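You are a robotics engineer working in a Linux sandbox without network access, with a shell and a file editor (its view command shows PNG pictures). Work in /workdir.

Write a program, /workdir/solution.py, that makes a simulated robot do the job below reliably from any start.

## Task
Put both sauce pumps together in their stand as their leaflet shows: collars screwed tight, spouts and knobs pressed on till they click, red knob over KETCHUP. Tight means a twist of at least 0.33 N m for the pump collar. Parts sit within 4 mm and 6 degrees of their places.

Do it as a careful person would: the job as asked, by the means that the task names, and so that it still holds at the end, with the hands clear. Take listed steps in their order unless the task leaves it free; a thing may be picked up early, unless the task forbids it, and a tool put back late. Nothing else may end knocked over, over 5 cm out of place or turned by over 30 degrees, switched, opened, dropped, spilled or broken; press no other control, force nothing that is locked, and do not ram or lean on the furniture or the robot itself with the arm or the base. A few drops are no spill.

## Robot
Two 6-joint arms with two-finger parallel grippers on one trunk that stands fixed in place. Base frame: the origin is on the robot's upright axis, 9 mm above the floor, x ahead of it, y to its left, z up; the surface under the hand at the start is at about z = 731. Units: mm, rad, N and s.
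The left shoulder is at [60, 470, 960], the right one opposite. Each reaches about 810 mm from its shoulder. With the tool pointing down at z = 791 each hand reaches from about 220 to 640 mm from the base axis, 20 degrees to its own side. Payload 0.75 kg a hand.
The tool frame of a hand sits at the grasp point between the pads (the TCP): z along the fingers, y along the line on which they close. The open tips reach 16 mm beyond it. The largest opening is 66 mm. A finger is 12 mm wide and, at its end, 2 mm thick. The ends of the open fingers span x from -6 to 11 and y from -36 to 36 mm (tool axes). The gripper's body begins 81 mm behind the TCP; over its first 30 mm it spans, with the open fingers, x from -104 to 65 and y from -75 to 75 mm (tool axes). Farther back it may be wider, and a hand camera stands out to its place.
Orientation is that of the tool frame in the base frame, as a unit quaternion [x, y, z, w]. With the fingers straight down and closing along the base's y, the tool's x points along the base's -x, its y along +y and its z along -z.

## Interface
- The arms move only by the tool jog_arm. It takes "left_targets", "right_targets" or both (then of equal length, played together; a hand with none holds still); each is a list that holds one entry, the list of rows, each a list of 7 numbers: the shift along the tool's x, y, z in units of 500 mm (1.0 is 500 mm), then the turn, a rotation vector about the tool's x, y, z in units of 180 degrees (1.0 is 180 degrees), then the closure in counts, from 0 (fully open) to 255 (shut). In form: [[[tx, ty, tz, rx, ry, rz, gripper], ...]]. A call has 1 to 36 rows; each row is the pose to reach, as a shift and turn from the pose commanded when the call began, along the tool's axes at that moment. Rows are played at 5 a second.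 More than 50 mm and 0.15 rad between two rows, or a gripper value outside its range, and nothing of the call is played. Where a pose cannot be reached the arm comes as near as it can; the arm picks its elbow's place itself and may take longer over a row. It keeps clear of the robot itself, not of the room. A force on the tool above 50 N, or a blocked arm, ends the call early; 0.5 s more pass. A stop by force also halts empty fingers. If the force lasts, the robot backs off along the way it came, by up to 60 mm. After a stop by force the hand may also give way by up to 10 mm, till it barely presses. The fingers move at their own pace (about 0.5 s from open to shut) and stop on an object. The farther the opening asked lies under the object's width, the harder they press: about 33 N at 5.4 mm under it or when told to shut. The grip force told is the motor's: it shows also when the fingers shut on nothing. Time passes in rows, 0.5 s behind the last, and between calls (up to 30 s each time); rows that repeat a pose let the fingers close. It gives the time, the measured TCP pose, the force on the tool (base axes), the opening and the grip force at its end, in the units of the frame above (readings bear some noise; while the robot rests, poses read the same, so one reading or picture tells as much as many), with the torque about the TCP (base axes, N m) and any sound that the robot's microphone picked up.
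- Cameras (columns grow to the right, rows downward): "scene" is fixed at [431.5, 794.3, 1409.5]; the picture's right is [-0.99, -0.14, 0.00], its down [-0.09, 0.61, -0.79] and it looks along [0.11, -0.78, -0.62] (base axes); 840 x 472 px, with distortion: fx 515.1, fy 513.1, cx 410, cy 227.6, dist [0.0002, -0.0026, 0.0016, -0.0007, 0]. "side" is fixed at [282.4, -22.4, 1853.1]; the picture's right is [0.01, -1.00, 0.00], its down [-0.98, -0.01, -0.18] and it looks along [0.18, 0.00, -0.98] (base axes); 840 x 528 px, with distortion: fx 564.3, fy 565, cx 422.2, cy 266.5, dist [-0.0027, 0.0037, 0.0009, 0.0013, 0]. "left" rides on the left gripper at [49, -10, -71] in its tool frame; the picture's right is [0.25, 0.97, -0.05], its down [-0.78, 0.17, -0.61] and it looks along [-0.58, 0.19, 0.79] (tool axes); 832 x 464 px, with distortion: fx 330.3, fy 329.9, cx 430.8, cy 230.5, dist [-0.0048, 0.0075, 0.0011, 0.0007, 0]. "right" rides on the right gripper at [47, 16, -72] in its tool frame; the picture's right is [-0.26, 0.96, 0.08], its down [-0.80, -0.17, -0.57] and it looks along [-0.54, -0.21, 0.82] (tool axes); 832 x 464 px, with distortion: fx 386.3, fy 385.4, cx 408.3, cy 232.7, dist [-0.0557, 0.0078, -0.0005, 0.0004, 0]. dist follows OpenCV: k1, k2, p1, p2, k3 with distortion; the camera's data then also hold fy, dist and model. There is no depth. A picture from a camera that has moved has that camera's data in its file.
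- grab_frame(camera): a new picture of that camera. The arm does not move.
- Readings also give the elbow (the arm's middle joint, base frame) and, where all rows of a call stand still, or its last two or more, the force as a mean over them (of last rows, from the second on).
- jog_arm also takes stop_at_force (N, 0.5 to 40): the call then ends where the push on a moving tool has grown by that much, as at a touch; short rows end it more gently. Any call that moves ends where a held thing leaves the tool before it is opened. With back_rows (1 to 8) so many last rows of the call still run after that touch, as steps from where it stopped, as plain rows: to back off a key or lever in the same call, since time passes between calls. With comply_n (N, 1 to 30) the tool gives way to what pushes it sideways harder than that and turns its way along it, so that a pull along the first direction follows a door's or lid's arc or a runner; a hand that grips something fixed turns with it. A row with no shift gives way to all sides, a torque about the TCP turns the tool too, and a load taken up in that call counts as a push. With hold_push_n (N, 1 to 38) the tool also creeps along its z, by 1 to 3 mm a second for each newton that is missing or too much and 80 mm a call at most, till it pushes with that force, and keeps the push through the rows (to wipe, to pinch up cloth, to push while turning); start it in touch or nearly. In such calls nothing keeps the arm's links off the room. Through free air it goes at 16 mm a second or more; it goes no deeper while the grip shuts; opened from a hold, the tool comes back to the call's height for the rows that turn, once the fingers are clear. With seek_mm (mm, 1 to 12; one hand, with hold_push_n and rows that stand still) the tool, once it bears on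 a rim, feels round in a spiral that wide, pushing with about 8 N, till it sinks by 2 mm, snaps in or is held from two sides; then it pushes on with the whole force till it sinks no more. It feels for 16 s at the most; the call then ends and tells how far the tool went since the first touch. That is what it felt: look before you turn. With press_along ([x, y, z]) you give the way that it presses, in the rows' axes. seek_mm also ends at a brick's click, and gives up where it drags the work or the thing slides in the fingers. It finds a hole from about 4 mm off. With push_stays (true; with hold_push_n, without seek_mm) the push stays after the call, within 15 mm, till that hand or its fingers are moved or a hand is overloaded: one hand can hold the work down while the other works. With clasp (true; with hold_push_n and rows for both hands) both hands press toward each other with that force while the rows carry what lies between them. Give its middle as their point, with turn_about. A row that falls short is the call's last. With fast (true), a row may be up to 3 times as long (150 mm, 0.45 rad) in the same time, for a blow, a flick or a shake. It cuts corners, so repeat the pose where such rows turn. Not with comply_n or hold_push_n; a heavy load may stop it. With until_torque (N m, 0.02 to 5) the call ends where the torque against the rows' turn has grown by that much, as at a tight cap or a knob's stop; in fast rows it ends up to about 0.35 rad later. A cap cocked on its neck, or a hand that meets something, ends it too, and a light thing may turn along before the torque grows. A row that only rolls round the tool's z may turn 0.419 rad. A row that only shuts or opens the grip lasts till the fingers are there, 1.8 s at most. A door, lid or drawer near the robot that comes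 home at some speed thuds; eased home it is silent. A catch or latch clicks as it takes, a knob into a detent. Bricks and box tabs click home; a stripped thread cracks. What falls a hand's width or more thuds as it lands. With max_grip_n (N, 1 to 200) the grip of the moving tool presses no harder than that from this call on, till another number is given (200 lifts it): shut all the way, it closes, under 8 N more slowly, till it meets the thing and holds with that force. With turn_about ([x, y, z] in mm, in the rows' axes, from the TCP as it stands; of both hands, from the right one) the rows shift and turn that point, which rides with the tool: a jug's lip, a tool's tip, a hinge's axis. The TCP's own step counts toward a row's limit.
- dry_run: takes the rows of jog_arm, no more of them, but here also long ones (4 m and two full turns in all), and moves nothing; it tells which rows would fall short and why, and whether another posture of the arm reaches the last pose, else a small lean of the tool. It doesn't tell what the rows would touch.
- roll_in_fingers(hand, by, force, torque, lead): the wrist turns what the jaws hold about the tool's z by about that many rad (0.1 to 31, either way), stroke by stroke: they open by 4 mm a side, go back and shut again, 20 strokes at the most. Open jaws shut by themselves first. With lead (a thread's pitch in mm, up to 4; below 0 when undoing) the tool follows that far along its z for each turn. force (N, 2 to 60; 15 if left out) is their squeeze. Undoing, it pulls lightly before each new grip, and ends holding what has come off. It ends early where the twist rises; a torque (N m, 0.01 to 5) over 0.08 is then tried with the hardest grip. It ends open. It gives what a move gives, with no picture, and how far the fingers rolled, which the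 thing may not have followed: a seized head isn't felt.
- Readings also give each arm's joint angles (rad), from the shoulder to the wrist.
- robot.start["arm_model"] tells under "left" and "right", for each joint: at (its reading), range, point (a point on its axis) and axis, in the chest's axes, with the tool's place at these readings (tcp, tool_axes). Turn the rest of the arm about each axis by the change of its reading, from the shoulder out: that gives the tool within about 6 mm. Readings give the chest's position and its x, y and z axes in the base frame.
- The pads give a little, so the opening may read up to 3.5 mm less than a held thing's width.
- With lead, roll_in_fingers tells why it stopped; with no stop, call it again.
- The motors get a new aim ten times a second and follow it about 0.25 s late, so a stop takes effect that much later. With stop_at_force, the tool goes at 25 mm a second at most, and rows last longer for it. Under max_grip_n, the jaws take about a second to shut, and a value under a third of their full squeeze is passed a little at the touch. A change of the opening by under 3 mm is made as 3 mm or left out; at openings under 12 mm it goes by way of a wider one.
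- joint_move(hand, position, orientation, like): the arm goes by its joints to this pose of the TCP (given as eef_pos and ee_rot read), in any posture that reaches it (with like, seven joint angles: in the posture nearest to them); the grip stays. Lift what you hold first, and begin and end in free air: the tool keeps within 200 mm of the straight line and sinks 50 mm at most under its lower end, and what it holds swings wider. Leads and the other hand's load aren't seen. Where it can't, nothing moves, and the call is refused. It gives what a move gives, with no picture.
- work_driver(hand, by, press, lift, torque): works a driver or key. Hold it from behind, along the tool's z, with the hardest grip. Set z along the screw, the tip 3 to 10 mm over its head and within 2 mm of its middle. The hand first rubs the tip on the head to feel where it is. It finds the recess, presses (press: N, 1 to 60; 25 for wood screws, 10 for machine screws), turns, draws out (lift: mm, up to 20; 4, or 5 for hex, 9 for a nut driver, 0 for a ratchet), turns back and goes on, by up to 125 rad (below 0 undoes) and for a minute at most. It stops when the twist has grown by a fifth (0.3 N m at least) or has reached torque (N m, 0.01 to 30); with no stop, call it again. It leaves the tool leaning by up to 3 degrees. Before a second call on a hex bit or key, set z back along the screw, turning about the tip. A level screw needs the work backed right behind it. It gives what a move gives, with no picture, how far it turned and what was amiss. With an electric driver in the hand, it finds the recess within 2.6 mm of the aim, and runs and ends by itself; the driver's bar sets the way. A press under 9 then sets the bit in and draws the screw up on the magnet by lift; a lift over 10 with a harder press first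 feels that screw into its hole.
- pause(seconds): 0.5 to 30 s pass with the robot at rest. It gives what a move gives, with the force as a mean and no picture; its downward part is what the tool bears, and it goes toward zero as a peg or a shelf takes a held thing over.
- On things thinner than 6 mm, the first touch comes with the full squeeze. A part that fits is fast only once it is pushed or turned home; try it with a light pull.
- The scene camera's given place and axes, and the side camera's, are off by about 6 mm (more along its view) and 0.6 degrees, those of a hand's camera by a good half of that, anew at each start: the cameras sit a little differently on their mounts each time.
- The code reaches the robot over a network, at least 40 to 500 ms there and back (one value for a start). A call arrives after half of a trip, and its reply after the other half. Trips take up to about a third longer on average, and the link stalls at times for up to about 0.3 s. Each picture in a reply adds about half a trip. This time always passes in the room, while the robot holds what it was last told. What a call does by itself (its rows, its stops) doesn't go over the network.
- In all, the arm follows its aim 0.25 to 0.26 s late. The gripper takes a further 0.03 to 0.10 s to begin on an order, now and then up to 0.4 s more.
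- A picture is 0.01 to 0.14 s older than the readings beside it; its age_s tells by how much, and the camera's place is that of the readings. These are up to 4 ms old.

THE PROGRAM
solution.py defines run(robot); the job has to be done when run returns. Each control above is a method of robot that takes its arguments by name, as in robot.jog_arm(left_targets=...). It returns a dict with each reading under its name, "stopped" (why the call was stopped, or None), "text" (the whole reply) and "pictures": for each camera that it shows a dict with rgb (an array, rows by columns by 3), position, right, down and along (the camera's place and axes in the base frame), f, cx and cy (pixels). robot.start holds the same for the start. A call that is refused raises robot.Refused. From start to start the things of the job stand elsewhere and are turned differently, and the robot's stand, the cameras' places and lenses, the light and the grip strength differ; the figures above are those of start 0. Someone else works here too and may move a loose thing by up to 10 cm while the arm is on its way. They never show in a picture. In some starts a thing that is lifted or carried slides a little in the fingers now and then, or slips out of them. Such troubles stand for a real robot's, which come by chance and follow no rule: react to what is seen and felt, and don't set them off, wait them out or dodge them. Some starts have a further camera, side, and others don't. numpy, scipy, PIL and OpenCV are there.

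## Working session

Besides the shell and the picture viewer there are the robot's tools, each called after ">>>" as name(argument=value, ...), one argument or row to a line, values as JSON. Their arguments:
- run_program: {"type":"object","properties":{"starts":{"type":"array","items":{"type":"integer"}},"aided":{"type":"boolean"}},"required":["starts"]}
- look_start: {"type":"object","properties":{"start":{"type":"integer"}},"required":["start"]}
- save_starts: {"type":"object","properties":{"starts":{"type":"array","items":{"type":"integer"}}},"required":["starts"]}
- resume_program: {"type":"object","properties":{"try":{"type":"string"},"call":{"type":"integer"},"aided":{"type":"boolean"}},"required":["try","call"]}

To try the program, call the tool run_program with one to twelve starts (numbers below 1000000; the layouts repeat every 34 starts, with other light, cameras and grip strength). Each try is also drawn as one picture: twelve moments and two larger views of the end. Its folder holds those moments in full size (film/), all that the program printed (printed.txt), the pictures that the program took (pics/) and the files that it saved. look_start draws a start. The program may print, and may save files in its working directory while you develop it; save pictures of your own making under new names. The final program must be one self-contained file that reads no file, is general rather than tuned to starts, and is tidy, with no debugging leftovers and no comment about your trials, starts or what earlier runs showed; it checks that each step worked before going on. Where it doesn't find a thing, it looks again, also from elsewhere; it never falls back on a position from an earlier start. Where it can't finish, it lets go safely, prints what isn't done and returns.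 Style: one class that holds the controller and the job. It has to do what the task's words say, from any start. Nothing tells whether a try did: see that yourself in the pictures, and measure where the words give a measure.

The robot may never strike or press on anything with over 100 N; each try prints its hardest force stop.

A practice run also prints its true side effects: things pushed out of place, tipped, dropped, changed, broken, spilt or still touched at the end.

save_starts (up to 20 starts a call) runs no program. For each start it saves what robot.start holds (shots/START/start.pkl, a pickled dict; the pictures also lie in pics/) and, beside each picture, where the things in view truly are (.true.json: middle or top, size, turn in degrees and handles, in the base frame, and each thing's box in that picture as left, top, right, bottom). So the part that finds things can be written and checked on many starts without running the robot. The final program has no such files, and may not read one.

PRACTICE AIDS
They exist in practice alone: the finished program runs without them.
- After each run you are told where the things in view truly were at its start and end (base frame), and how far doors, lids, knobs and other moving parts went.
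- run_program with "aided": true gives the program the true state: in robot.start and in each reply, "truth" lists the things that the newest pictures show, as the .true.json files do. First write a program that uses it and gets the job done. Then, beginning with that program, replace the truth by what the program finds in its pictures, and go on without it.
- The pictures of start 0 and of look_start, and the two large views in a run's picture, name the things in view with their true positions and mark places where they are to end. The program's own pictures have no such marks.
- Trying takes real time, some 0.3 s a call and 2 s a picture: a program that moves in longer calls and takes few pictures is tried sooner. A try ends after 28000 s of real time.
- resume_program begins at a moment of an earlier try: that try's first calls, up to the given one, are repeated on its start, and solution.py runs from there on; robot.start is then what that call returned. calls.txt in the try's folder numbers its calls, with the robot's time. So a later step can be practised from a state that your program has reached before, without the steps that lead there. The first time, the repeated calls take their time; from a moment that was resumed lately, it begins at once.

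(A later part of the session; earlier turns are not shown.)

```bash
cd /workdir && cat code/c_arms.py code/d_parts.py code/g_plan.py
```

```text
# ------------------------------------------------------------------------------------------------- the arms

HANDS = ("left", "right")
SIDE = {"left": 1, "right": -1}
UPPER_ARM, FOREARM, HAND = np.array([60., 0, 300]), 300, 199.7
WIDE_OPEN, FULL_SQUEEZE = 66, 200
JOINT_LOW, JOINT_HIGH = np.array([-3, -1.78, .07, -3, -1.8, -3]), np.array([3, 1.19, 3, 3, 2.15, 3])
TIPS = np.array([3.2, 0, 16.7])
BENT = np.array([0, 0, 0, 0, 9, 0])
LEAST_MOVE = np.array([.035, .035, .05, .12, .08, .2]) * DEG
STIFFNESS = np.array([65, 240, 235, 58, 78, 30]) * 1000.
MIRROR = np.diag([1., -1, 1, 1])
DOWN = np.diag([-1., 1, -1])


def links(shoulder, q):
    """Poses of the upper arm, the forearm, the rolled forearm and the tool at joint angles q (..., 6)."""
    upper = pose(about(Z, q[..., 0]) @ about(Y, q[..., 1]), shoulder)
    fore = upper @ pose(about(Y, q[..., 2] - np.pi / 2), UPPER_ARM)
    rolled = fore @ pose(about(X, q[..., 3]), FOREARM * X)
    tool = rolled @ pose(about(Y, q[..., 4]) @ about(X, q[..., 5])) @ pose(about(Y, np.pi / 2), HAND * X)
    return upper, fore, rolled, tool


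def joints(shoulder, T, near=np.zeros(6)):
    """Joint angles for tool poses, and the angle by which they keep off their limits (below 0: out of reach)."""
    wrist = T[..., :3, 3] - HAND * T[..., :3, 2] - shoulder
    upper, lean = norm(UPPER_ARM), np.arctan2(UPPER_ARM[0], UPPER_ARM[2])
    stretch = (norm(wrist) ** 2 - upper ** 2 - FOREARM ** 2) / (2 * upper * FOREARM)
    bend = np.arccos(np.clip(stretch, -1, .99))
    swing = np.arctan2(wrist[..., 1], wrist[..., 0])
    pitch = (np.arctan2(norm(wrist[..., :2]), wrist[..., 2]) - lean
             - np.arctan2(FOREARM * np.sin(bend), upper + FOREARM * np.cos(bend)))
    M = about(Y, np.pi / 2 - pitch - bend - lean) @ about(Z, -swing) @ T[..., :3, :3] @ about(Y, -np.pi / 2)
    one, other = (np.stack([swing, pitch, bend + lean, np.arctan2(sign * M[..., 1, 0], -sign * M[..., 2, 0]),
                            sign * np.arccos(np.clip(M[..., 0, 0], -1, 1)),
                            np.arctan2(sign * M[..., 0, 1], sign * M[..., 0, 2])], -1) for sign in (1, -1))
    q = np.where((norm(one - near) < norm(other - near))[..., None], one, other)
    return q, np.minimum(np.minimum(q - JOINT_LOW, JOINT_HIGH - q).min(-1), 3 * (.975 - stretch))


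def joint_twists(shoulder, q):
    """Each joint's axis and the speed that it gives to the point at the origin, as columns."""
    upper, fore, rolled, tool = links(shoulder, q)
    axes = np.array([Z, upper[:3, 1], upper[:3, 1], fore[:3, 0], rolled[:3, 1], tool[:3, 2]])
    return np.r_[axes.T, np.cross([shoulder, shoulder, fore[:3, 3]] + [rolled[:3, 3]] * 3, axes).T]


def sag_and_play(q):
    """How far the joints hang beyond their aim by their weight, and how far friction holds them back."""
    upper, fore, rolled, tool = links(np.zeros(3), q)
    hand = .08 * tool[..., :3, 2]
    forearm = hand + .452 * fore[..., :3, 0]
    whole = forearm + .00261 * fore[..., :3, 3]
    load = np.stack([9.81 * (np.cross(Z, lever) * axis).sum(-1) for lever, axis in (
        (whole, Z), (whole, upper[..., :3, 1]), (forearm, upper[..., :3, 1]), (hand, fore[..., :3, 0]),
        (hand, rolled[..., :3, 1]), (hand, Z))], -1)
    return ((load * [0, .123, .11, 1.2, .5, 0] + [0, .1, 0, 0, 0, 0]) * DEG,
            (np.abs(load) * [0, .06, 0, 0, 0, 0] + [.24, .15, .37, .12, .1, .12]) * DEG)


def joint_line(stops, step=.025):
    """Joint angles every few steps on straight lines through some stops."""
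    stops = np.array(stops)
    way = np.r_[0, np.cumsum(norm(np.diff(stops, axis=0) * [1, 1, .7, .35, .35, .25]) + 1e-9)]
    marks = np.linspace(0, way[-1], int(way[-1] / step) + 2)
    return np.transpose([np.interp(marks, way, angles) for angles in stops.T])


def eased(rows):
    """The shares of a way that a few more than so many rows cover, starting and ending slowly."""
    steps = np.arange(int(rows + 1.7)) + .5
    steps = np.minimum(steps, steps[::-1]).clip(None, 1.7)
    return np.cumsum(steps) / steps.sum()


def tool_axes(azimuth, tilt, bank=0):
    """The tool leaning from straight down toward an azimuth, with the camera on its near side."""
    return about(Z, azimuth) @ about(X, bank) @ about(Y, -np.asarray(tilt, float)) @ DOWN


def balls_in(x0, x1, y0, y1, z0, z1, radius):
    """Balls (x, y, z, radius) that fill a box, with a little to spare."""
    rows = [np.linspace(a + radius, b - radius, max(round((b - a) / radius / 1.5), 1))
            for a, b in ((x0, x1), (y0, y1), (z0, z1))]
    return [(*centre, radius * 1.15 + 3) for centre in itertools.product(*rows)]


def finger_balls():
    found, levels = [], [-64, -50, -39.5, 16.7]
    for z in (16.7, 14, 11, 7.5, 3.5, -1, -6, -12, -19, -27, -36, -46, -56, -66):
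        spare = max(10 - z, 0) / 25
        x0, x1 = np.interp(z, levels, [-24, -27, -21.9, -1.8]), np.interp(z, levels, [26, 28, 19, 8.3])
        faces = np.interp(z, levels, [8.9, 7, 5.65, .16]), np.interp(z, levels, [24.6, 24.6, 24.6, 1.15])
        found += [(x, y, z + .109 * y, spare) for x in np.linspace(x0, x1, 3) for y in faces[z > 12:]]
    return np.array(found)


FINGER_BALLS = finger_balls()
PALM_BALLS = np.array(balls_in(-27, 27, -75, 75, -108, -80, 14) + balls_in(-104, -24, -23, 23, -145, -100, 20)
                      + balls_in(-30, 30, -32, 32, -230, -108, 27) + balls_in(27, 65, -24, 24, -111, -72, 10))


def hand_balls(opening):
    finger = FINGER_BALLS + [0, opening / 2, 0, 0]
    return np.r_[finger, finger @ MIRROR, PALM_BALLS]


# ------------------------------------------------------------------------------------------------ the parts

TABLE_Z, ROUND, PITCH = -8.2, 24, 2.8


def solid(z0, z1, outer=0, inner=-9999, at=(0, 0), half=(0, 0)):
    """What lies between two heights and between two distances from a rectangle."""
    return Record(at=np.array([*at, (z0 + z1) / 2], "f"), half=np.array([*half, (z1 - z0) / 2], "f"),
                  inner=inner, outer=outer)


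def distance_to(body, points):
    def corner(a, b):
        return np.hypot(np.maximum(a, 0), np.maximum(b, 0)) + np.minimum(np.maximum(a, b), 0)

    x, y, z = (np.abs(points[..., k] - body.at[k]) - body.half[k] for k in range(3))
    radius = corner(x, y)
    return corner(np.maximum(radius - body.outer, body.inner - radius), z)


SOLIDS = {
    "stand": [solid(0, 84.2, half=(59.4, 111.8)), solid(0, 11.5, 0, -2.9, (TRAY_X, 0), (31.6, 107)),
              solid(0, 8.1, at=(-32.6, 0), half=(92, 111.8))]
             + [solid(0, height, outer, at=(x, y)) for x, y, outer, _, height in HOLDERS],
    "mat": [solid(-99, -1.5, at=(-19.9, 0), half=(159.9, 410.2)), solid(-999, TABLE_Z - 1.5, half=(999, 999))],
    "leaflets": [solid(0, 315, at=(95, 0), half=(105, 480))],
    "platform": [solid(0, 838, half=(205, 720))],
    "pan": [solid(0, 14, 5, 2.1, half=(21.5, 95)), solid(0, 3, 4, half=(21.5, 95))],
    "grate": [solid(0, 16, half=(21.5, 94.5))],
    "jar": [solid(0, 92, 7, 4.4, half=(43, 38)), solid(0, 3, 6, half=(43, 38))],
    "lid": [solid(0, 8.1, half=(52, 47)), solid(8, 24.6, 18.9, at=(NECK_X, 0)), solid(8, 22.5, 10.4, at=(SOCKET_X, 0))],
    "barrel": [solid(0, 85, 13.7), solid(85, 95, 17.5, 12)],
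    "ball": [solid(0, 16, 7.5)],
    "spring": [solid(0, 50, 10)],
    "plunger": [solid(0, 13, 10.3), solid(13, 73, 5.9)],
    "collar": [solid(0, 26.5, 24.4)],
    "knob": [solid(0, 15, 13.9), solid(15, 30, 21)],
    "spout": [solid(14.3, 33, 8.5), solid(0, 52, 4.65), solid(47.6, 57, 4.65, at=(-30, 0), half=(26, 0)),
              solid(33.7, 50, 4.65, at=(-62, 0))],
}


def grips(point, width, azimuths=(0,), tilts=range(-170, 181, 10), banks=(0,), beyond=8, lowest=-99, cost=0, play=9):
    """Grips that pinch a part at a point, with the tips so far beyond it but not under a lowest height.

    Each is (pose of the tips in the part, width, opening on the way there, cost); the angles are in degrees.
    """
    found = []
    for azimuth, tilt, bank in itertools.product(azimuths, tilts, banks):
        T = pose(tool_axes(azimuth * DEG, tilt * DEG, bank * DEG), point) @ pose(at=beyond * Z)
        rise = max(lowest - T[2, 3] + 5 * abs(T[2, 0]), 0)
        for extra, more in ((play, 0), (.6 * play, .8))[:1 + (play > 6)]:
            found.append((shifted(T, rise * Z), width, min(width + 2 * extra, WIDE_OPEN), cost + more))
    return found


def part_kind(name, host, seat, mouth, drop, turns, ups, holds, pushes=()):
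    """What is known of a kind of part.

    It belongs at a seat in its host. On the way down it first meets the assembly at the height of its mouth
    above that seat, and it is let go at the height of its drop. It looks the same so many times in a turn about
    z, and it can rest with any of the ups pointing up. It is carried with one of the holds; a push fit is then
    pressed home with one of the pushes.
    """
    shape, random = MESHES[name], np.random.default_rng(0)
    likes = pose(about(Z, np.arange(turns) * 2 * np.pi / turns))
    flips = {"ball": np.arange(0, 71, 10), "spring": np.array([0, 180])}.get(name, np.zeros(1))
    likes = (likes[:, None] @ swung(np.eye(4), about(Y, -flips * DEG), shape.middle)).reshape(-1, 4, 4)
    rests = [pose(R, -(R @ shape.middle) * [1, 1, 0] - (shape.V @ R[2]).min() * Z)
             for R in (aligning(np.array(up, float), Z) for up in ups)]
    corners = shape.V[shape.F]
    area = norm(np.cross(corners[:, 1] - corners[:, 0], corners[:, 2] - corners[:, 0]))
    share = area / np.bincount(shape.labels, area)[shape.labels] ** .7
    face = np.searchsorted(np.cumsum(share), (np.arange(96) + .5) / 96 * share.sum())
    dots = (corners[face] * random.dirichlet([1, 1, 1], 96)[..., None]).sum(1)
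    cloud = (corners[:, None] * random.dirichlet([.4] * 3, (len(corners), 24))[..., None]).sum(2).reshape(-1, 3)
    cloud = cloud[np.unique((cloud / (3 + shape.radius / 6)).round(), True, axis=0)[1]]
    holds, pushes = (Record(**dict(zip(("tips", "widths", "openings", "costs"), map(np.array, zip(*rows))))) if rows else None
                     for rows in (holds, pushes))
    return Record(name=name, host=host, seat=np.array(seat, float), mouth=mouth, drop=drop, turns=turns, likes=likes,
                  bays=(0,) if name in ("pan", "grate") else (1, -1), rests=np.array(rests), shape=shape,
                  labels=np.unique(shape.labels), dots=dots, faces=face, cloud=cloud, holds=holds, pushes=pushes)


LEANS, AROUND = range(-70, 71, 5), range(0, 360, 15)
KINDS = {kind.name: kind for kind in (
    part_kind("pan", "stand", (TRAY_X, 0, 8.2), 3.3, 0, 2, [Z, -Z],
              sum((grips((-25.1, y, 10), 2.8, (90, 270), LEANS, lowest=5.5, cost=abs(y) / 15, play=5)
                   for y in (-40, -20, 0, 20, 40)), grips((0, 98.6, 10), 2.8, (0, 180), LEANS, lowest=5.5, cost=6, play=5))),
    part_kind("grate", "pan", (0, 0, 3.3), 10.7, 5, 2, [Z, -Z],
              sum((grips((0, y, 13), 43, (90, 270), LEANS, lowest=8, cost=abs(y) / 10, play=5) for y in (-40, -20, 0, 20, 40)), [])),
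    part_kind("jar", "stand", (0, BAY_Y, 8.2), 76, 0, 2, [Z, X, Y],
              grips((48.8, 0, 87), 2.4, (90, 270), LEANS, lowest=80.5, play=6)
              + grips((0, 43.8, 87), 2.4, (0, 180), LEANS, lowest=80.5, play=6)),
    part_kind("lid", "jar", (0, 0, 86.3), 6, 0, 1, [Z],
              grips((NECK_X, 0, 19), 37.4, AROUND, range(-40, 61, 10), beyond=7, lowest=10.5)),
    part_kind("barrel", "lid", (NECK_X, 0, -60.4), 85, 7, ROUND, [Z, (1, 0, .046), -Z],
              grips((0, 0, 90), 35, beyond=9, lowest=81)),
    part_kind("ball", "barrel", (0, 0, 6.7), 91, 91, ROUND, [Z],
              grips((0, 0, 8), 16, tilts=(0,), beyond=5.5)),
    part_kind("spring", "barrel", (0, 0, 8.3), 86.7, 60, ROUND, [Z, X],
              grips((0, 0, 41), 20, beyond=7.5)),
    part_kind("plunger", "barrel", (0, 0, 58.4), 36.6, 0, ROUND, [Z, (1, 0, -.075)],
              grips((0, 0, 58), 11.8, beyond=9) + grips((0, 0, 50), 11.8, beyond=5.5, cost=1),
              grips((0, 0, 63), 11.8, beyond=9)),
    part_kind("collar", "lid", (NECK_X, 0, 12.3), 59, 8, ROUND, [Z, X, -Z],
              grips((0, 0, 15), 48.6, beyond=8)),
    part_kind("knob", "plunger", (0, 0, 60), 13, 2, ROUND, [Z, X, -Z, (.9, 0, .43)],
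              grips((0, 0, 21), 42, beyond=8),
              grips((3, 0, 0), 0, tilts=range(10, 61, 10), beyond=0, lowest=31, play=0)),
    part_kind("spout", "lid", (SOCKET_X, 0, 8.2), 14.3, 2, 1, [(.08, 1, 0), (.08, -1, 0), Z],
              grips((0, 0, 26), 17, AROUND, range(-90, 91, 10), beyond=6.5),
              sum((grips((4, 0, 0), 9.3, (azimuth,), range(10, 81, 10), beyond=0, lowest=34.5, cost=abs(azimuth) / 3, play=6)
                   for azimuth in range(-20, 21, 5)), [])),
)}
STAND = part_kind("stand", "mat", (0, 0, 0), 0, 0, 1, [Z], ())


def nearest_like(kind, W, like, scale=1):
    """Of the poses in which a part looks as at W, the one that is turned most like another."""
    if kind.name == "ball":
        return shifted(like, apply(W - like, kind.shape.middle * scale))
    poses = W @ stretched(kind.likes, scale)
    W = poses[(poses[:, :3, :3] * like[:3, :3]).sum((1, 2)).argmax()]
    return W @ pose(about(Z, heading(inverse(W) @ like))) if kind.turns == ROUND else W


def backed(T, by):
    """A tool pose drawn back, half along the fingers and half upward."""
    return shifted(T, unit(Z - T[..., :3, 2]) * by)


    # --------------------------------------------------------------------------------------------- planning

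    def grips_of(self, holds):
        return stretched(holds.tips, self.scale) @ pose(at=-TIPS)

    def crowding(self, tools, openings, obstacles, lenient=False):
        """The cost of being near to things, at tool poses and on the way there."""
        cost = np.zeros(len(tools))
        for back, opening in itertools.product((0, 14, 34), np.unique(openings)):
            i = np.flatnonzero((openings == opening) & np.isfinite(cost))
            room = self.room(backed(tools[i], back), hand_balls(opening * self.scale), obstacles, 12)
            cost[i] = np.maximum(cost[i], np.where(room < .5 - 2 * lenient, np.inf,
                                                   8 * np.exp(-room.clip(-2) / 2.5) - .06).sum(0))
        return cost

    def strain(self, arm, tools, lift, lenient=False):
        """The cost of tool poses to an arm that must also lift them and draw them back."""
        cost, i = np.full(len(tools), np.inf), np.flatnonzero(tools[:, 2, 2] < .1)
        i = i[norm(tools[i, :3, 3] - HAND * tools[i, :3, 2] - arm.shoulder) < norm(UPPER_ARM) + FOREARM]
        q, margin = joints(arm.shoulder, tools[i])
        moved, margins = joints(arm.shoulder, np.array([shifted(tools[i], lift * Z), backed(tools[i], 45)]), q)
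        margin, bend = np.minimum(margin, margins.min(0)), (np.r_[q[None], moved][..., 4] * np.sign(q[:, 4])).min(0)
        cost[i] = np.where(margin < -.03 * lenient, np.inf, 1.5 * np.exp(-margin.clip(-1) / .06) + 6 * np.exp(-bend.clip(0) / .14)
                           + .15 * (q[:, 3] ** 2 + q[:, 5] ** 2) + 2 * (1 + tools[i, 2, 2]) ** 2)
        return cost

    def holds(self, arm, part, places, grips, openings, lift, lenient=False):
        """For each place of a part and each grip, the least cost of holding it so, and the tool's pose."""
        tools = places[:, None, None] @ stretched(part.kind.likes, self.scale) @ grips[:, None]
        shape, tools = tools.shape[:3], tools.reshape(-1, 4, 4)
        cost = self.strain(arm, tools, lift, lenient)
        i = np.flatnonzero(np.isfinite(cost))
        cost[i] += self.crowding(tools[i], np.broadcast_to(openings[:, None], shape).ravel()[i], self.obstacles(part),
                                 lenient)
        best = cost.reshape(shape).argmin(2) + np.arange(0, len(cost), shape[2]).reshape(shape[:2])
        return cost[best], tools[best]

    def spots(self, part):
        """Poses in which a part can be laid down in the open, for a new grip or for the other hand."""
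        kind, stand = part.kind, self.pose_of(self.mat)
        things = [thing for thing in self.obstacles(part) if thing[0] != "mat"]
        points = np.array(list(itertools.product(range(-290, 100, 15), range(-400, 401, 20), [0.])))
        points[:, 2] = self.ground(points)
        rim = min(kind.shape.radius, 65) + 12
        points = points[np.ptp(self.ground(points[:, None] + rim * np.array([X, Y, -X, -Y, 0 * Z])), axis=1) == 0]
        places = stand @ pose(at=points * self.scale)
        room = self.room(places, np.array([[0, 0, 10, 0], [0, 0, 60, 0]]), things, rim + 70).min(0)
        points = points[np.unique([(norm(places[:, :2, 3] - wish) - 5 * room).argmin()
                                   for wish in ((340, 0), (380, 260), (380, -260))])]
        poses = np.array([pose(about(Z, azimuth * DEG), point) @ rest for point in points
                          for rest in kind.rests[:2 if kind.turns == ROUND or kind.name == "spout" else 1]
                          for azimuth in range(0, 360 // kind.turns if abs(rest[2, 2]) > .99 else 360, 30)])
        poses = poses[np.ptp(self.ground(apply(poses, kind.cloud)), axis=1) == 0]
        poses = stand @ stretched(poses, self.scale)
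        return poses[self.room(poses, np.insert(kind.cloud * self.scale, 3, 0, axis=1), things, 20).min(0) > 15]

    def plan(self, part, goal, patience):
        """The cost, the arm and the grip for taking a part, and the spot where it has to be laid down first, if any."""
        kind, grips, openings = part.kind, self.grips_of(part.kind.holds), part.kind.holds.openings
        own = kind.holds.costs + self.crowding(grips, openings, [(kind.name, np.eye(4), self.scale)]) / 2

        def costs(places, lift, wanted):
            found = np.full((len(places), 2, len(grips)), np.inf)
            for number, arm in enumerate(self.arms):
                i = np.flatnonzero(np.isfinite(np.broadcast_to(wanted, (2, len(grips)))[number]))
                if len(i) and len(places):
                    found[:, number, i] = self.holds(arm, part, places, grips[i], openings[i], lift)[0]
            return found

        start = costs(self.pose_of(part)[None], 35, own)[0] + own
        end = costs(goal[None], kind.mouth - kind.drop + 14, own)[0]
        totals, spots = (start + end)[None], []
        if not totals.min() < start.min() + (end + own).min() + patience and np.isfinite(start.min() + end.min()):
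            spots = self.spots(part)
            for wanted in (np.minimum(start, end), own):
                between, onward = costs(spots, 30, wanted), end
                for _ in range(3):
                    via = between + (between + own + onward).min((1, 2), keepdims=True) + patience
                    onward = np.minimum(end, via.min(0, initial=np.inf))
                totals = start + np.r_[end[None], via]
                if totals.min() < 30 + patience:
                    break
        spot, number, grip = np.unravel_index(totals.argmin(), totals.shape)
        return Record(cost=totals.min(), arm=self.arms[number], grip=grip, spot=spots[spot - 1] if spot else None)
```

```bash
cd /workdir && cat code/e_know.py
```

```text
# -------------------------------------------------------------------------------------------------- the job

SHOWS, TIGHT = .15, .6
PASSING = (.2, .2, .2, .6, .6, .6)


class PumpAssembly:
    """Knows where things are, moves the arms and does the job.

    All that has a place is a frame in one tree: parts hang from the mat, from the part that they sit in or from a
    hand. One Kalman filter holds these frames, the common scale of the parts and the offsets of the joints.
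    A step that goes wrong raises RuntimeError and is tried again from what is then seen.
    """

    def __init__(self, robot):
        self.robot, self.net, self.random = robot, load_net(), np.random.default_rng(0)
        self.frames, self.parts, self.views, self.arms, self.cameras, self.seated = [], [], [], [], {}, {}
        self.offsets, self.clicks, self.surveyed = np.r_[-.03, np.zeros(12)], 0, False
        self.P = np.diag(np.r_[.04, np.tile([.6, .5, .6, 1.7, 1.7, 4], 2) * DEG] ** 2)
        self.mat = self.add_frame(None, np.eye(4), (.03, .03, 5, 20, 20, 10), "mat")
        self.stand = self.add_part(STAND, (0, 0, .2, .7, .7, 0))
        self.landmarks = [self.mat] + [self.add_frame(self.mat, np.eye(4), (0, 0, 0, 1.5, 1.5, 0), f"holder{number}")
                                       for number in range(len(HOLDERS))]
        self.add_frame(self.mat, pose(about(Y, .52), (165, 0, 0)), shape="leaflets")
        for number, hand in enumerate(HANDS):
            self.arms.append(Record(hand=hand, shoulder=np.array([60., 470 * SIDE[hand], 960]), opening=WIDE_OPEN,
                                    slot=slice(1 + 6 * number, 7 + 6 * number), trim=np.zeros(6),
                                    parked=np.array([-.1 * SIDE[hand], -.45, 1.95, 0, 1.25, 0]), aim=None,
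                                    in_step=False, held=None, squeeze=FULL_SQUEEZE, last_opening=WIDE_OPEN))
        self.note(robot.start)
        for arm, other in zip(self.arms, self.arms[::-1]):
            arm.other, arm.last_seen = other, arm.reading
            arm.tool = self.add_frame(None, np.eye(4), PASSING, arm=arm)
            arm.fingers = [self.add_frame(arm.tool, np.eye(4), shape="finger") for _ in range(2)]
            arm.mount = inverse(arm.reading) @ camera_pose(robot.start["pictures"][arm.hand])
            self.cameras[arm.hand] = self.add_frame(arm.tool, arm.mount, (.35, .35, .35, 3, 3, 4))
        for name, picture in robot.start["pictures"].items():
            if name not in HANDS:
                self.cameras[name] = self.add_frame(None, camera_pose(picture), (.5, .5, .5, 7, 7, 7))

    # ------------------------------------------------------------------------------------- where things are

    @property
    def scale(self):
        return np.exp(self.offsets[0])

    def add_frame(self, parent, T, spread=None, shape=None, arm=None):
        frame = Record(parent=parent, T=T, shape=shape, arm=arm, slot=None, known=True, number=len(self.frames),
                       scales=shape not in (None, "finger"))
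        self.frames.append(frame)
        if spread is not None:
            frame.slot, self.P = slice(len(self.P), len(self.P) + 6), np.pad(self.P, (0, 6))
            self.loosen(frame, spread)
        return frame

    def add_part(self, kind, spread):
        part = self.add_frame(self.mat, np.eye(4), spread, kind.name)
        part.kind, part.bay, part.fit = kind, None, None
        self.parts.append(part)
        return part

    def loosen(self, frame, spread, keep=0.):
        """Makes a frame as unsure as the spread (degrees, mm) says, keeping a share of what was known."""
        self.P[frame.slot] *= keep
        self.P[:, frame.slot] *= keep
        root = np.diag(np.multiply(spread, [DEG] * 3 + [1] * 3))
        if frame.scales and frame.parent and frame.parent.arm:
            root[3:, :3] = skew(TIPS / 2 - frame.T[:3, 3]) @ root[:3, :3]
        self.P[frame.slot, frame.slot] += root @ root.T * (1 - keep ** 2)

    def size(self, frame):
        return self.scale if frame and frame.scales else 1

    def angles(self, arm):
        return arm.q + self.offsets[arm.slot]

    def base_of(self, frame):
        if frame.parent:
            return self.pose_of(frame.parent)
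        return links(frame.arm.shoulder, self.angles(frame.arm))[3] if frame.arm else np.eye(4)

    def pose_of(self, frame):
        return self.base_of(frame) @ stretched(frame.T, self.size(frame.parent))

    def in_world(self, frame, T):
        return self.pose_of(frame) @ stretched(T, self.size(frame))

    def in_frame(self, frame, W):
        return stretched(inverse(self.pose_of(frame)) @ W, 1 / self.size(frame))

    def hang(self, part, parent, spread):
        part.T, part.parent = self.in_frame(parent, self.pose_of(part)), parent
        self.loosen(part, spread)

    def twists(self, frame):
        """How a frame turns and shifts, about the origin, with each of the filter's unknowns."""
        J, base = self.twists(frame.parent) if frame.parent else np.zeros((6, len(self.P))), self.base_of(frame)
        R, shift = base[:3, :3], base[:3, :3] @ frame.T[:3, 3] * self.size(frame.parent)
        if frame.arm:
            J[:, frame.arm.slot] = joint_twists(frame.arm.shoulder, self.angles(frame.arm))
        if frame.parent and frame.parent.scales:
            J[3:, 0] += shift
        if frame.slot:
            J[:, frame.slot] = np.block([[R, 0 * R], [skew(base[:3, 3] + shift) @ R, R * self.size(frame.parent)]])
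        return J

    def belief(self):
        return self.offsets, [frame.T for frame in self.frames], self.P.copy()

    def believe(self, belief, step=None):
        self.offsets, poses, self.P = belief[0], belief[1], belief[2].copy()
        for frame, T in zip(self.frames, poses):
            frame.T = nudged(T, step[frame.slot]) if frame.slot and step is not None else T
        if step is not None:
            self.offsets = self.offsets + step[:len(self.offsets)]

    # ---------------------------------------------------------------------------------------------- looking

    def in_sight(self, view):
        """The frames that a view may show, and their meshes and poses in its camera."""
        to_camera, frames, items = inverse(self.pose_of(view.camera)), [], []
        for frame in self.frames:
            if frame.shape and frame.known and (view.camera.slot or not frame.parent or not frame.parent.arm):
                shape, M = MESHES[frame.shape], scaled(to_camera @ self.pose_of(frame), self.size(frame))
                middle = apply(M, shape.middle)
                if (np.abs(middle[:2]) < middle[2] * view.centre * 1.1 / view.focal + 1.7 * shape.radius).all():
                    frames.append(frame)
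                    items.append((shape, M))
        return frames, items

    def fit(self, views, wanted, shaken=False):
        """Fits all that is unsure to the outlines of some frames; gives (points matched, points due) for each."""
        start, step, numbers = self.belief(), np.zeros(len(self.P)), {frame.number for frame in wanted}
        if shaken:
            step = self.random.multivariate_normal(step, self.P, check_valid="ignore", method="eigh")
            self.believe(start, step)
        for cooling in .55 ** np.arange(12):
            H, g, widest, tally = np.zeros_like(self.P), np.zeros_like(step), 0, np.zeros((len(self.frames), 2))
            for view in views:
                frames, items = self.in_sight(view)
                which = [k for k, frame in enumerate(frames) if frame.number in numbers
                         and (frame.shape != "finger" or frame.parent is view.camera.parent)]
                edge, C = outline(items, view.focal, 9, which), self.pose_of(view.camera)
                slope = np.c_[edge.normal, -(edge.normal * edge.P[:, :2]).sum(1) / edge.P[:, 2]] @ C[:3, :3].T
                zoom = view.focal / edge.P[:, 2]
                rows = np.c_[np.cross(apply(C, edge.P), slope), slope] * zoom[:, None]
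                spread, moves, camera = np.zeros(len(rows)), {}, self.twists(view.camera)
                for k in np.unique(edge.item):
                    A, own = self.twists(frames[k]) - camera, edge.item == k
                    A[3:, 0] -= C[:3, :3] @ items[k][1][:3, 3] * frames[k].scales
                    spread[own], moves[k] = np.sqrt(np.abs((rows[own] @ (A @ self.P @ A.T) * rows[own]).sum(1))), A
                spread, grain = np.minimum(spread, 25) * cooling, np.hypot(.6, .2 * zoom)
                offset, trust, hidden = edge_offsets(view, edge, 2.5 * spread + 4 * grain)
                weight = trust / (1 + (offset / (1.5 * grain + 1.2 * spread)) ** 2) ** 2 / (grain ** 2 + spread ** 2 / 10)
                for k, A in moves.items():
                    own = edge.item == k
                    terms = np.c_[rows[own], offset[own], grain[own]]
                    S = terms.T @ (terms * weight[own, None]) * 25 / (25 + own.sum())
                    S -= np.outer(S[7], S[7]) / (S[7, 7] + 6)
                    H, g = H + A.T @ S[:6, :6] @ A, g + A.T @ S[:6, 6]
                    due = own & ~hidden
                    tally[frames[k].number] += (due & (trust > 0) & (np.abs(offset) < 2 * grain)).sum(), due.sum()
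                    widest = max(widest, np.median(spread[own] / grain[own]))
            P = np.linalg.solve(np.eye(len(H)) + self.P @ H, self.P)
            step = P @ (g + H @ step)
            self.believe(start, step)
            if widest < .6 and cooling < 1:
                break
        self.P = (P + P.T) / 2
        return tally

    def take_in(self, pictures):
        """Corrects what is known by new pictures, and notes which parts do not show where they should."""
        views = [develop(self.net, picture) for picture in pictures.values()]
        for view, name in zip(views, pictures):
            view.camera = self.cameras[name]
        wanted, fingers = self.landmarks + self.parts, []
        for arm in self.arms:
            if arm.hand in pictures:
                self.note_pose(arm, camera_pose(pictures[arm.hand]) @ inverse(arm.mount), arm.q)
            keep, arm.last_seen = np.exp(-span(arm.last_seen, arm.reading) / 150), arm.reading
            arm.tool.T = nudged(np.eye(4), gap(np.eye(4), arm.tool.T) * keep)
            self.loosen(arm.tool, PASSING, keep)
            for finger, side in zip(arm.fingers, (np.eye(4), MIRROR)):
                finger.T = side @ pose(at=Y * arm.width / 2)
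            fingers += arm.fingers * (not self.surveyed)
        start, tries = self.belief(), []
        while len(tries) < (2 if self.surveyed else 12) and not any(found.quality > .62 for found in tries):
            matched, due = self.fit(views, wanted + fingers, bool(tries)).T
            quality = sum(matched[frame.number] for frame in wanted) / (sum(due[frame.number] for frame in wanted) + 10)
            tries.append(Record(quality=quality, belief=self.belief(), matched=matched, due=due))
            self.believe(start)
        best = max(tries, key=lambda found: found.quality)
        for part in self.parts:
            part.fit = best.matched[part.number] / best.due[part.number] if best.due[part.number] >= 20 else None
        amiss = [part.number for part in self.parts if part.fit is not None and part.fit < .3]
        if amiss and self.surveyed:
            self.fit(views, [frame for frame in wanted if frame.number not in amiss])
        elif best.quality > .4 or self.surveyed:
            self.believe(best.belief)
        else:
            return 0
        for view in views:
            view.camera = Record(parent=self.mat, T=self.in_frame(self.mat, self.pose_of(view.camera)), slot=None,
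                                 arm=None)
        self.views = self.views[-11:] + views
        return best.quality

    def look(self, *cameras):
        """Takes pictures in; a loose part that does not show at its place is followed if it plainly shows nearby."""
        self.take_in({name: self.listen(self.robot.grab_frame(camera=name))["pictures"][name] for name in cameras})
        for part in self.parts * self.surveyed:
            if part.parent is self.mat and part.bay is None and part.fit is not None and part.fit < .2:
                was = part.T
                if not (self.find(part, self.views[-len(cameras):]) > .45 and norm((part.T - was)[:3, 3]) < 150):
                    part.T, part.known, part.fit = was, True, 0
                    self.lay(part, 1.5)

    def ground(self, points):
        """The height of the mat or the table under points of the mat's frame."""
        return np.where((np.abs(points[..., :2] + (19.9, 0)) < (159.9, 410.2)).all(-1), 0, TABLE_Z)

    def guesses(self, kind, views):
        """Poses in the mat's frame for the best part of a kind among the pixels that no known part explains."""
        worth, sights, open_views = np.full(256, -.15), [np.zeros((0, 7))], []
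        worth[[L.room, L.mat]], worth[[L.robot, BEYOND]], worth[kind.labels] = -1, 0, .6
        for view in views:
            rows, columns = np.nonzero(worth[view.labels] > 0)
            rays, labels, C = rays_through(view, rows, columns), view.labels.copy(), view.camera.T
            landing = apply(C, rays * -C[2, 3] / np.minimum(rays @ C[2, :3], -.01)[:, None])
            swollen = swung(np.eye(4), np.eye(3) * (1 + 4 / kind.shape.radius), kind.shape.middle)
            taken = cast([(shape, M @ swollen) for shape, M in self.in_sight(view)[1] if shape is kind.shape], rays)[2] >= 0
            taken |= (np.abs(landing[:, :2] + (70, 0)) > (320, 620)).any(1)
            labels[rows[taken], columns[taken]] = BEYOND
            open_views.append(Record(**{**vars(view), "labels": labels}))
            sights.append(np.c_[0 * rays + C[:3, 3], rays @ C[:3, :3].T, labels[rows, columns]][~taken])
        sights = np.concatenate(sights)
        if len(sights) < 12:
            return []

        def score(poses):
            total = 0
            for view in open_views:
                M = inverse(view.camera.T) @ poses
                points = apply(M, kind.dots)
                found = labels_at(view, points[..., :2] / np.maximum(points[..., 2:], 1))
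                front = inverse(M)[..., :3, 3] @ kind.shape.N[kind.faces].T > kind.shape.D[kind.faces]
                named = front & (found == kind.shape.labels[kind.faces])
                total = total + worth[found].mean(-1) + .6 * named.sum(-1) / (front.sum(-1) + 1)
            return total

        def climb(poses):
            for size in .6 ** np.arange(7):
                steps = self.random.normal(0, size, (len(poses), 24, 6)) * (np.arange(24) > 0)[:, None]
                tries = nudged(poses[:, None] @ middle, steps * [.05, .05, .2, wide, wide, 2.5]) @ inverse(middle)
                scores = score(tries)
                poses, scores = tries[np.arange(len(poses)), scores.argmax(1)], scores.max(1)
                best = np.argsort(-scores)[:int(6 + 14 * size)]
                poses, scores = poses[best], scores[best]
            return poses, scores

        count, wide, middle = 1500, 1 + kind.shape.radius / 9, pose(at=kind.dots.mean(0))
        origin, ray, label = np.split(self.random.choice(sights, count), [3, 6], axis=1)
        poses = pose(about(Z, self.random.uniform(0, 2 * np.pi, count))) @ self.random.choice(kind.rests, count)
        dot = kind.dots[(self.random.random((count, len(kind.dots))) + (kind.shape.labels[kind.faces] == label)).argmax(1)]
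        dot = (poses @ pose(at=dot))[:, :3, 3]
        fall = np.minimum(ray[:, 2:], -.02)
        level = np.where(np.arange(count) % 4, self.ground(origin + ray * (dot - origin)[:, 2:] / fall),
                         self.random.uniform(0, 125, count))
        poses = shifted(poses, origin + ray * (level[:, None] + (dot - origin)[:, 2:]) / fall - dot)
        best = climb(poses[np.argsort(-score(poses) + .2 * (level > 0))[:12]])[0][0]
        poses = np.array([pose(about(Z, azimuth * DEG)) @ rest for rest in kind.rests for azimuth in range(
            0, 360 // kind.turns if abs(rest[2, 2]) > .99 else 360, 30)])
        lowest = apply(best, kind.shape.V)[:, 2].min()
        poses = shifted(poses, ((best - poses) @ middle)[:, :3, 3] * [1, 1, 0] + lowest * Z)
        poses, scores = climb(np.r_[poses, best[None]])
        found = []
        for T in poses[scores > max(.8 * scores[0], .45)]:
            if all(span(T @ middle, nearest_like(kind, other, T) @ middle, 25) > 8 for other in found):
                found.append(T)
        return found[:3]

    def find(self, part, views):
        """Seeks a part in some views; tells how well it fits there."""
        part.known, part.parent, tries = False, self.mat, [(0, part.T)]
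        for T in self.guesses(part.kind, views):
            part.T, part.known = T, True
            self.loosen(part, (5, 5, 6, 3, 3, 2.5))
            matched, due = self.fit(views, [part])[part.number]
            if matched > .3 * (due + 15):
                tries.append((matched / (due + 15), part.T))
        part.fit, part.T = max(tries, key=lambda found: found[0])
        part.known = part.fit > 0
        self.lay(part, 1.5)
        if part.known and part.kind.name == "knob":
            part.red = self.redness(part, L.knob)
        return part.fit

    def lay(self, part, slack):
        """Takes a loose part to rest flat on the ground if it nearly does."""
        kind, middle = part.kind, apply(part.T, part.kind.shape.middle)
        if kind.name == "ball":
            part.T = pose(at=middle - kind.shape.middle)
            return self.loosen(part, (0, 0, 0, slack, slack, 1))
        if kind.turns == ROUND:
            part.T = part.T @ pose(about(Z, np.arctan2(part.T[2, 1], part.T[2, 0])))
        flat = swung(part.T, aligning(part.T[:3, 2], Z * np.sign(part.T[2, 2] + 1e-9)), middle)
        air = apply(flat, kind.shape.V)[:, 2].min() - self.ground(middle)
        if span(flat, part.T, max(kind.shape.radius, 40)) < 3.5 and abs(air) < 3:
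            part.T = shifted(flat, -air * Z)
            return self.loosen(part, (.3, .3, slack, slack, slack, .4))
        return self.loosen(part, (2.5, 2.5, 1.5 * slack, slack, slack, 1))

    def redness(self, frame, label, side=0):
        """How red the pixels with a label are on a frame, or on its one side."""
        colours = [np.zeros((0, 3))]
        for view in self.views:
            rows, columns = np.nonzero(view.labels == label)
            rays, M = rays_through(view, rows, columns), inverse(self.in_frame(frame, self.pose_of(view.camera)))
            depth, _, owner = cast([(MESHES[frame.shape], M)], rays)
            colours.append(view.rgb[rows, columns][(owner == 0) & (apply(inverse(M), rays * depth[:, None])[:, 1] * side >= 0)])
        red, green, _ = np.concatenate(colours).T
        return np.median((red - green) / (red + green + 1)) if len(red) else 0
```

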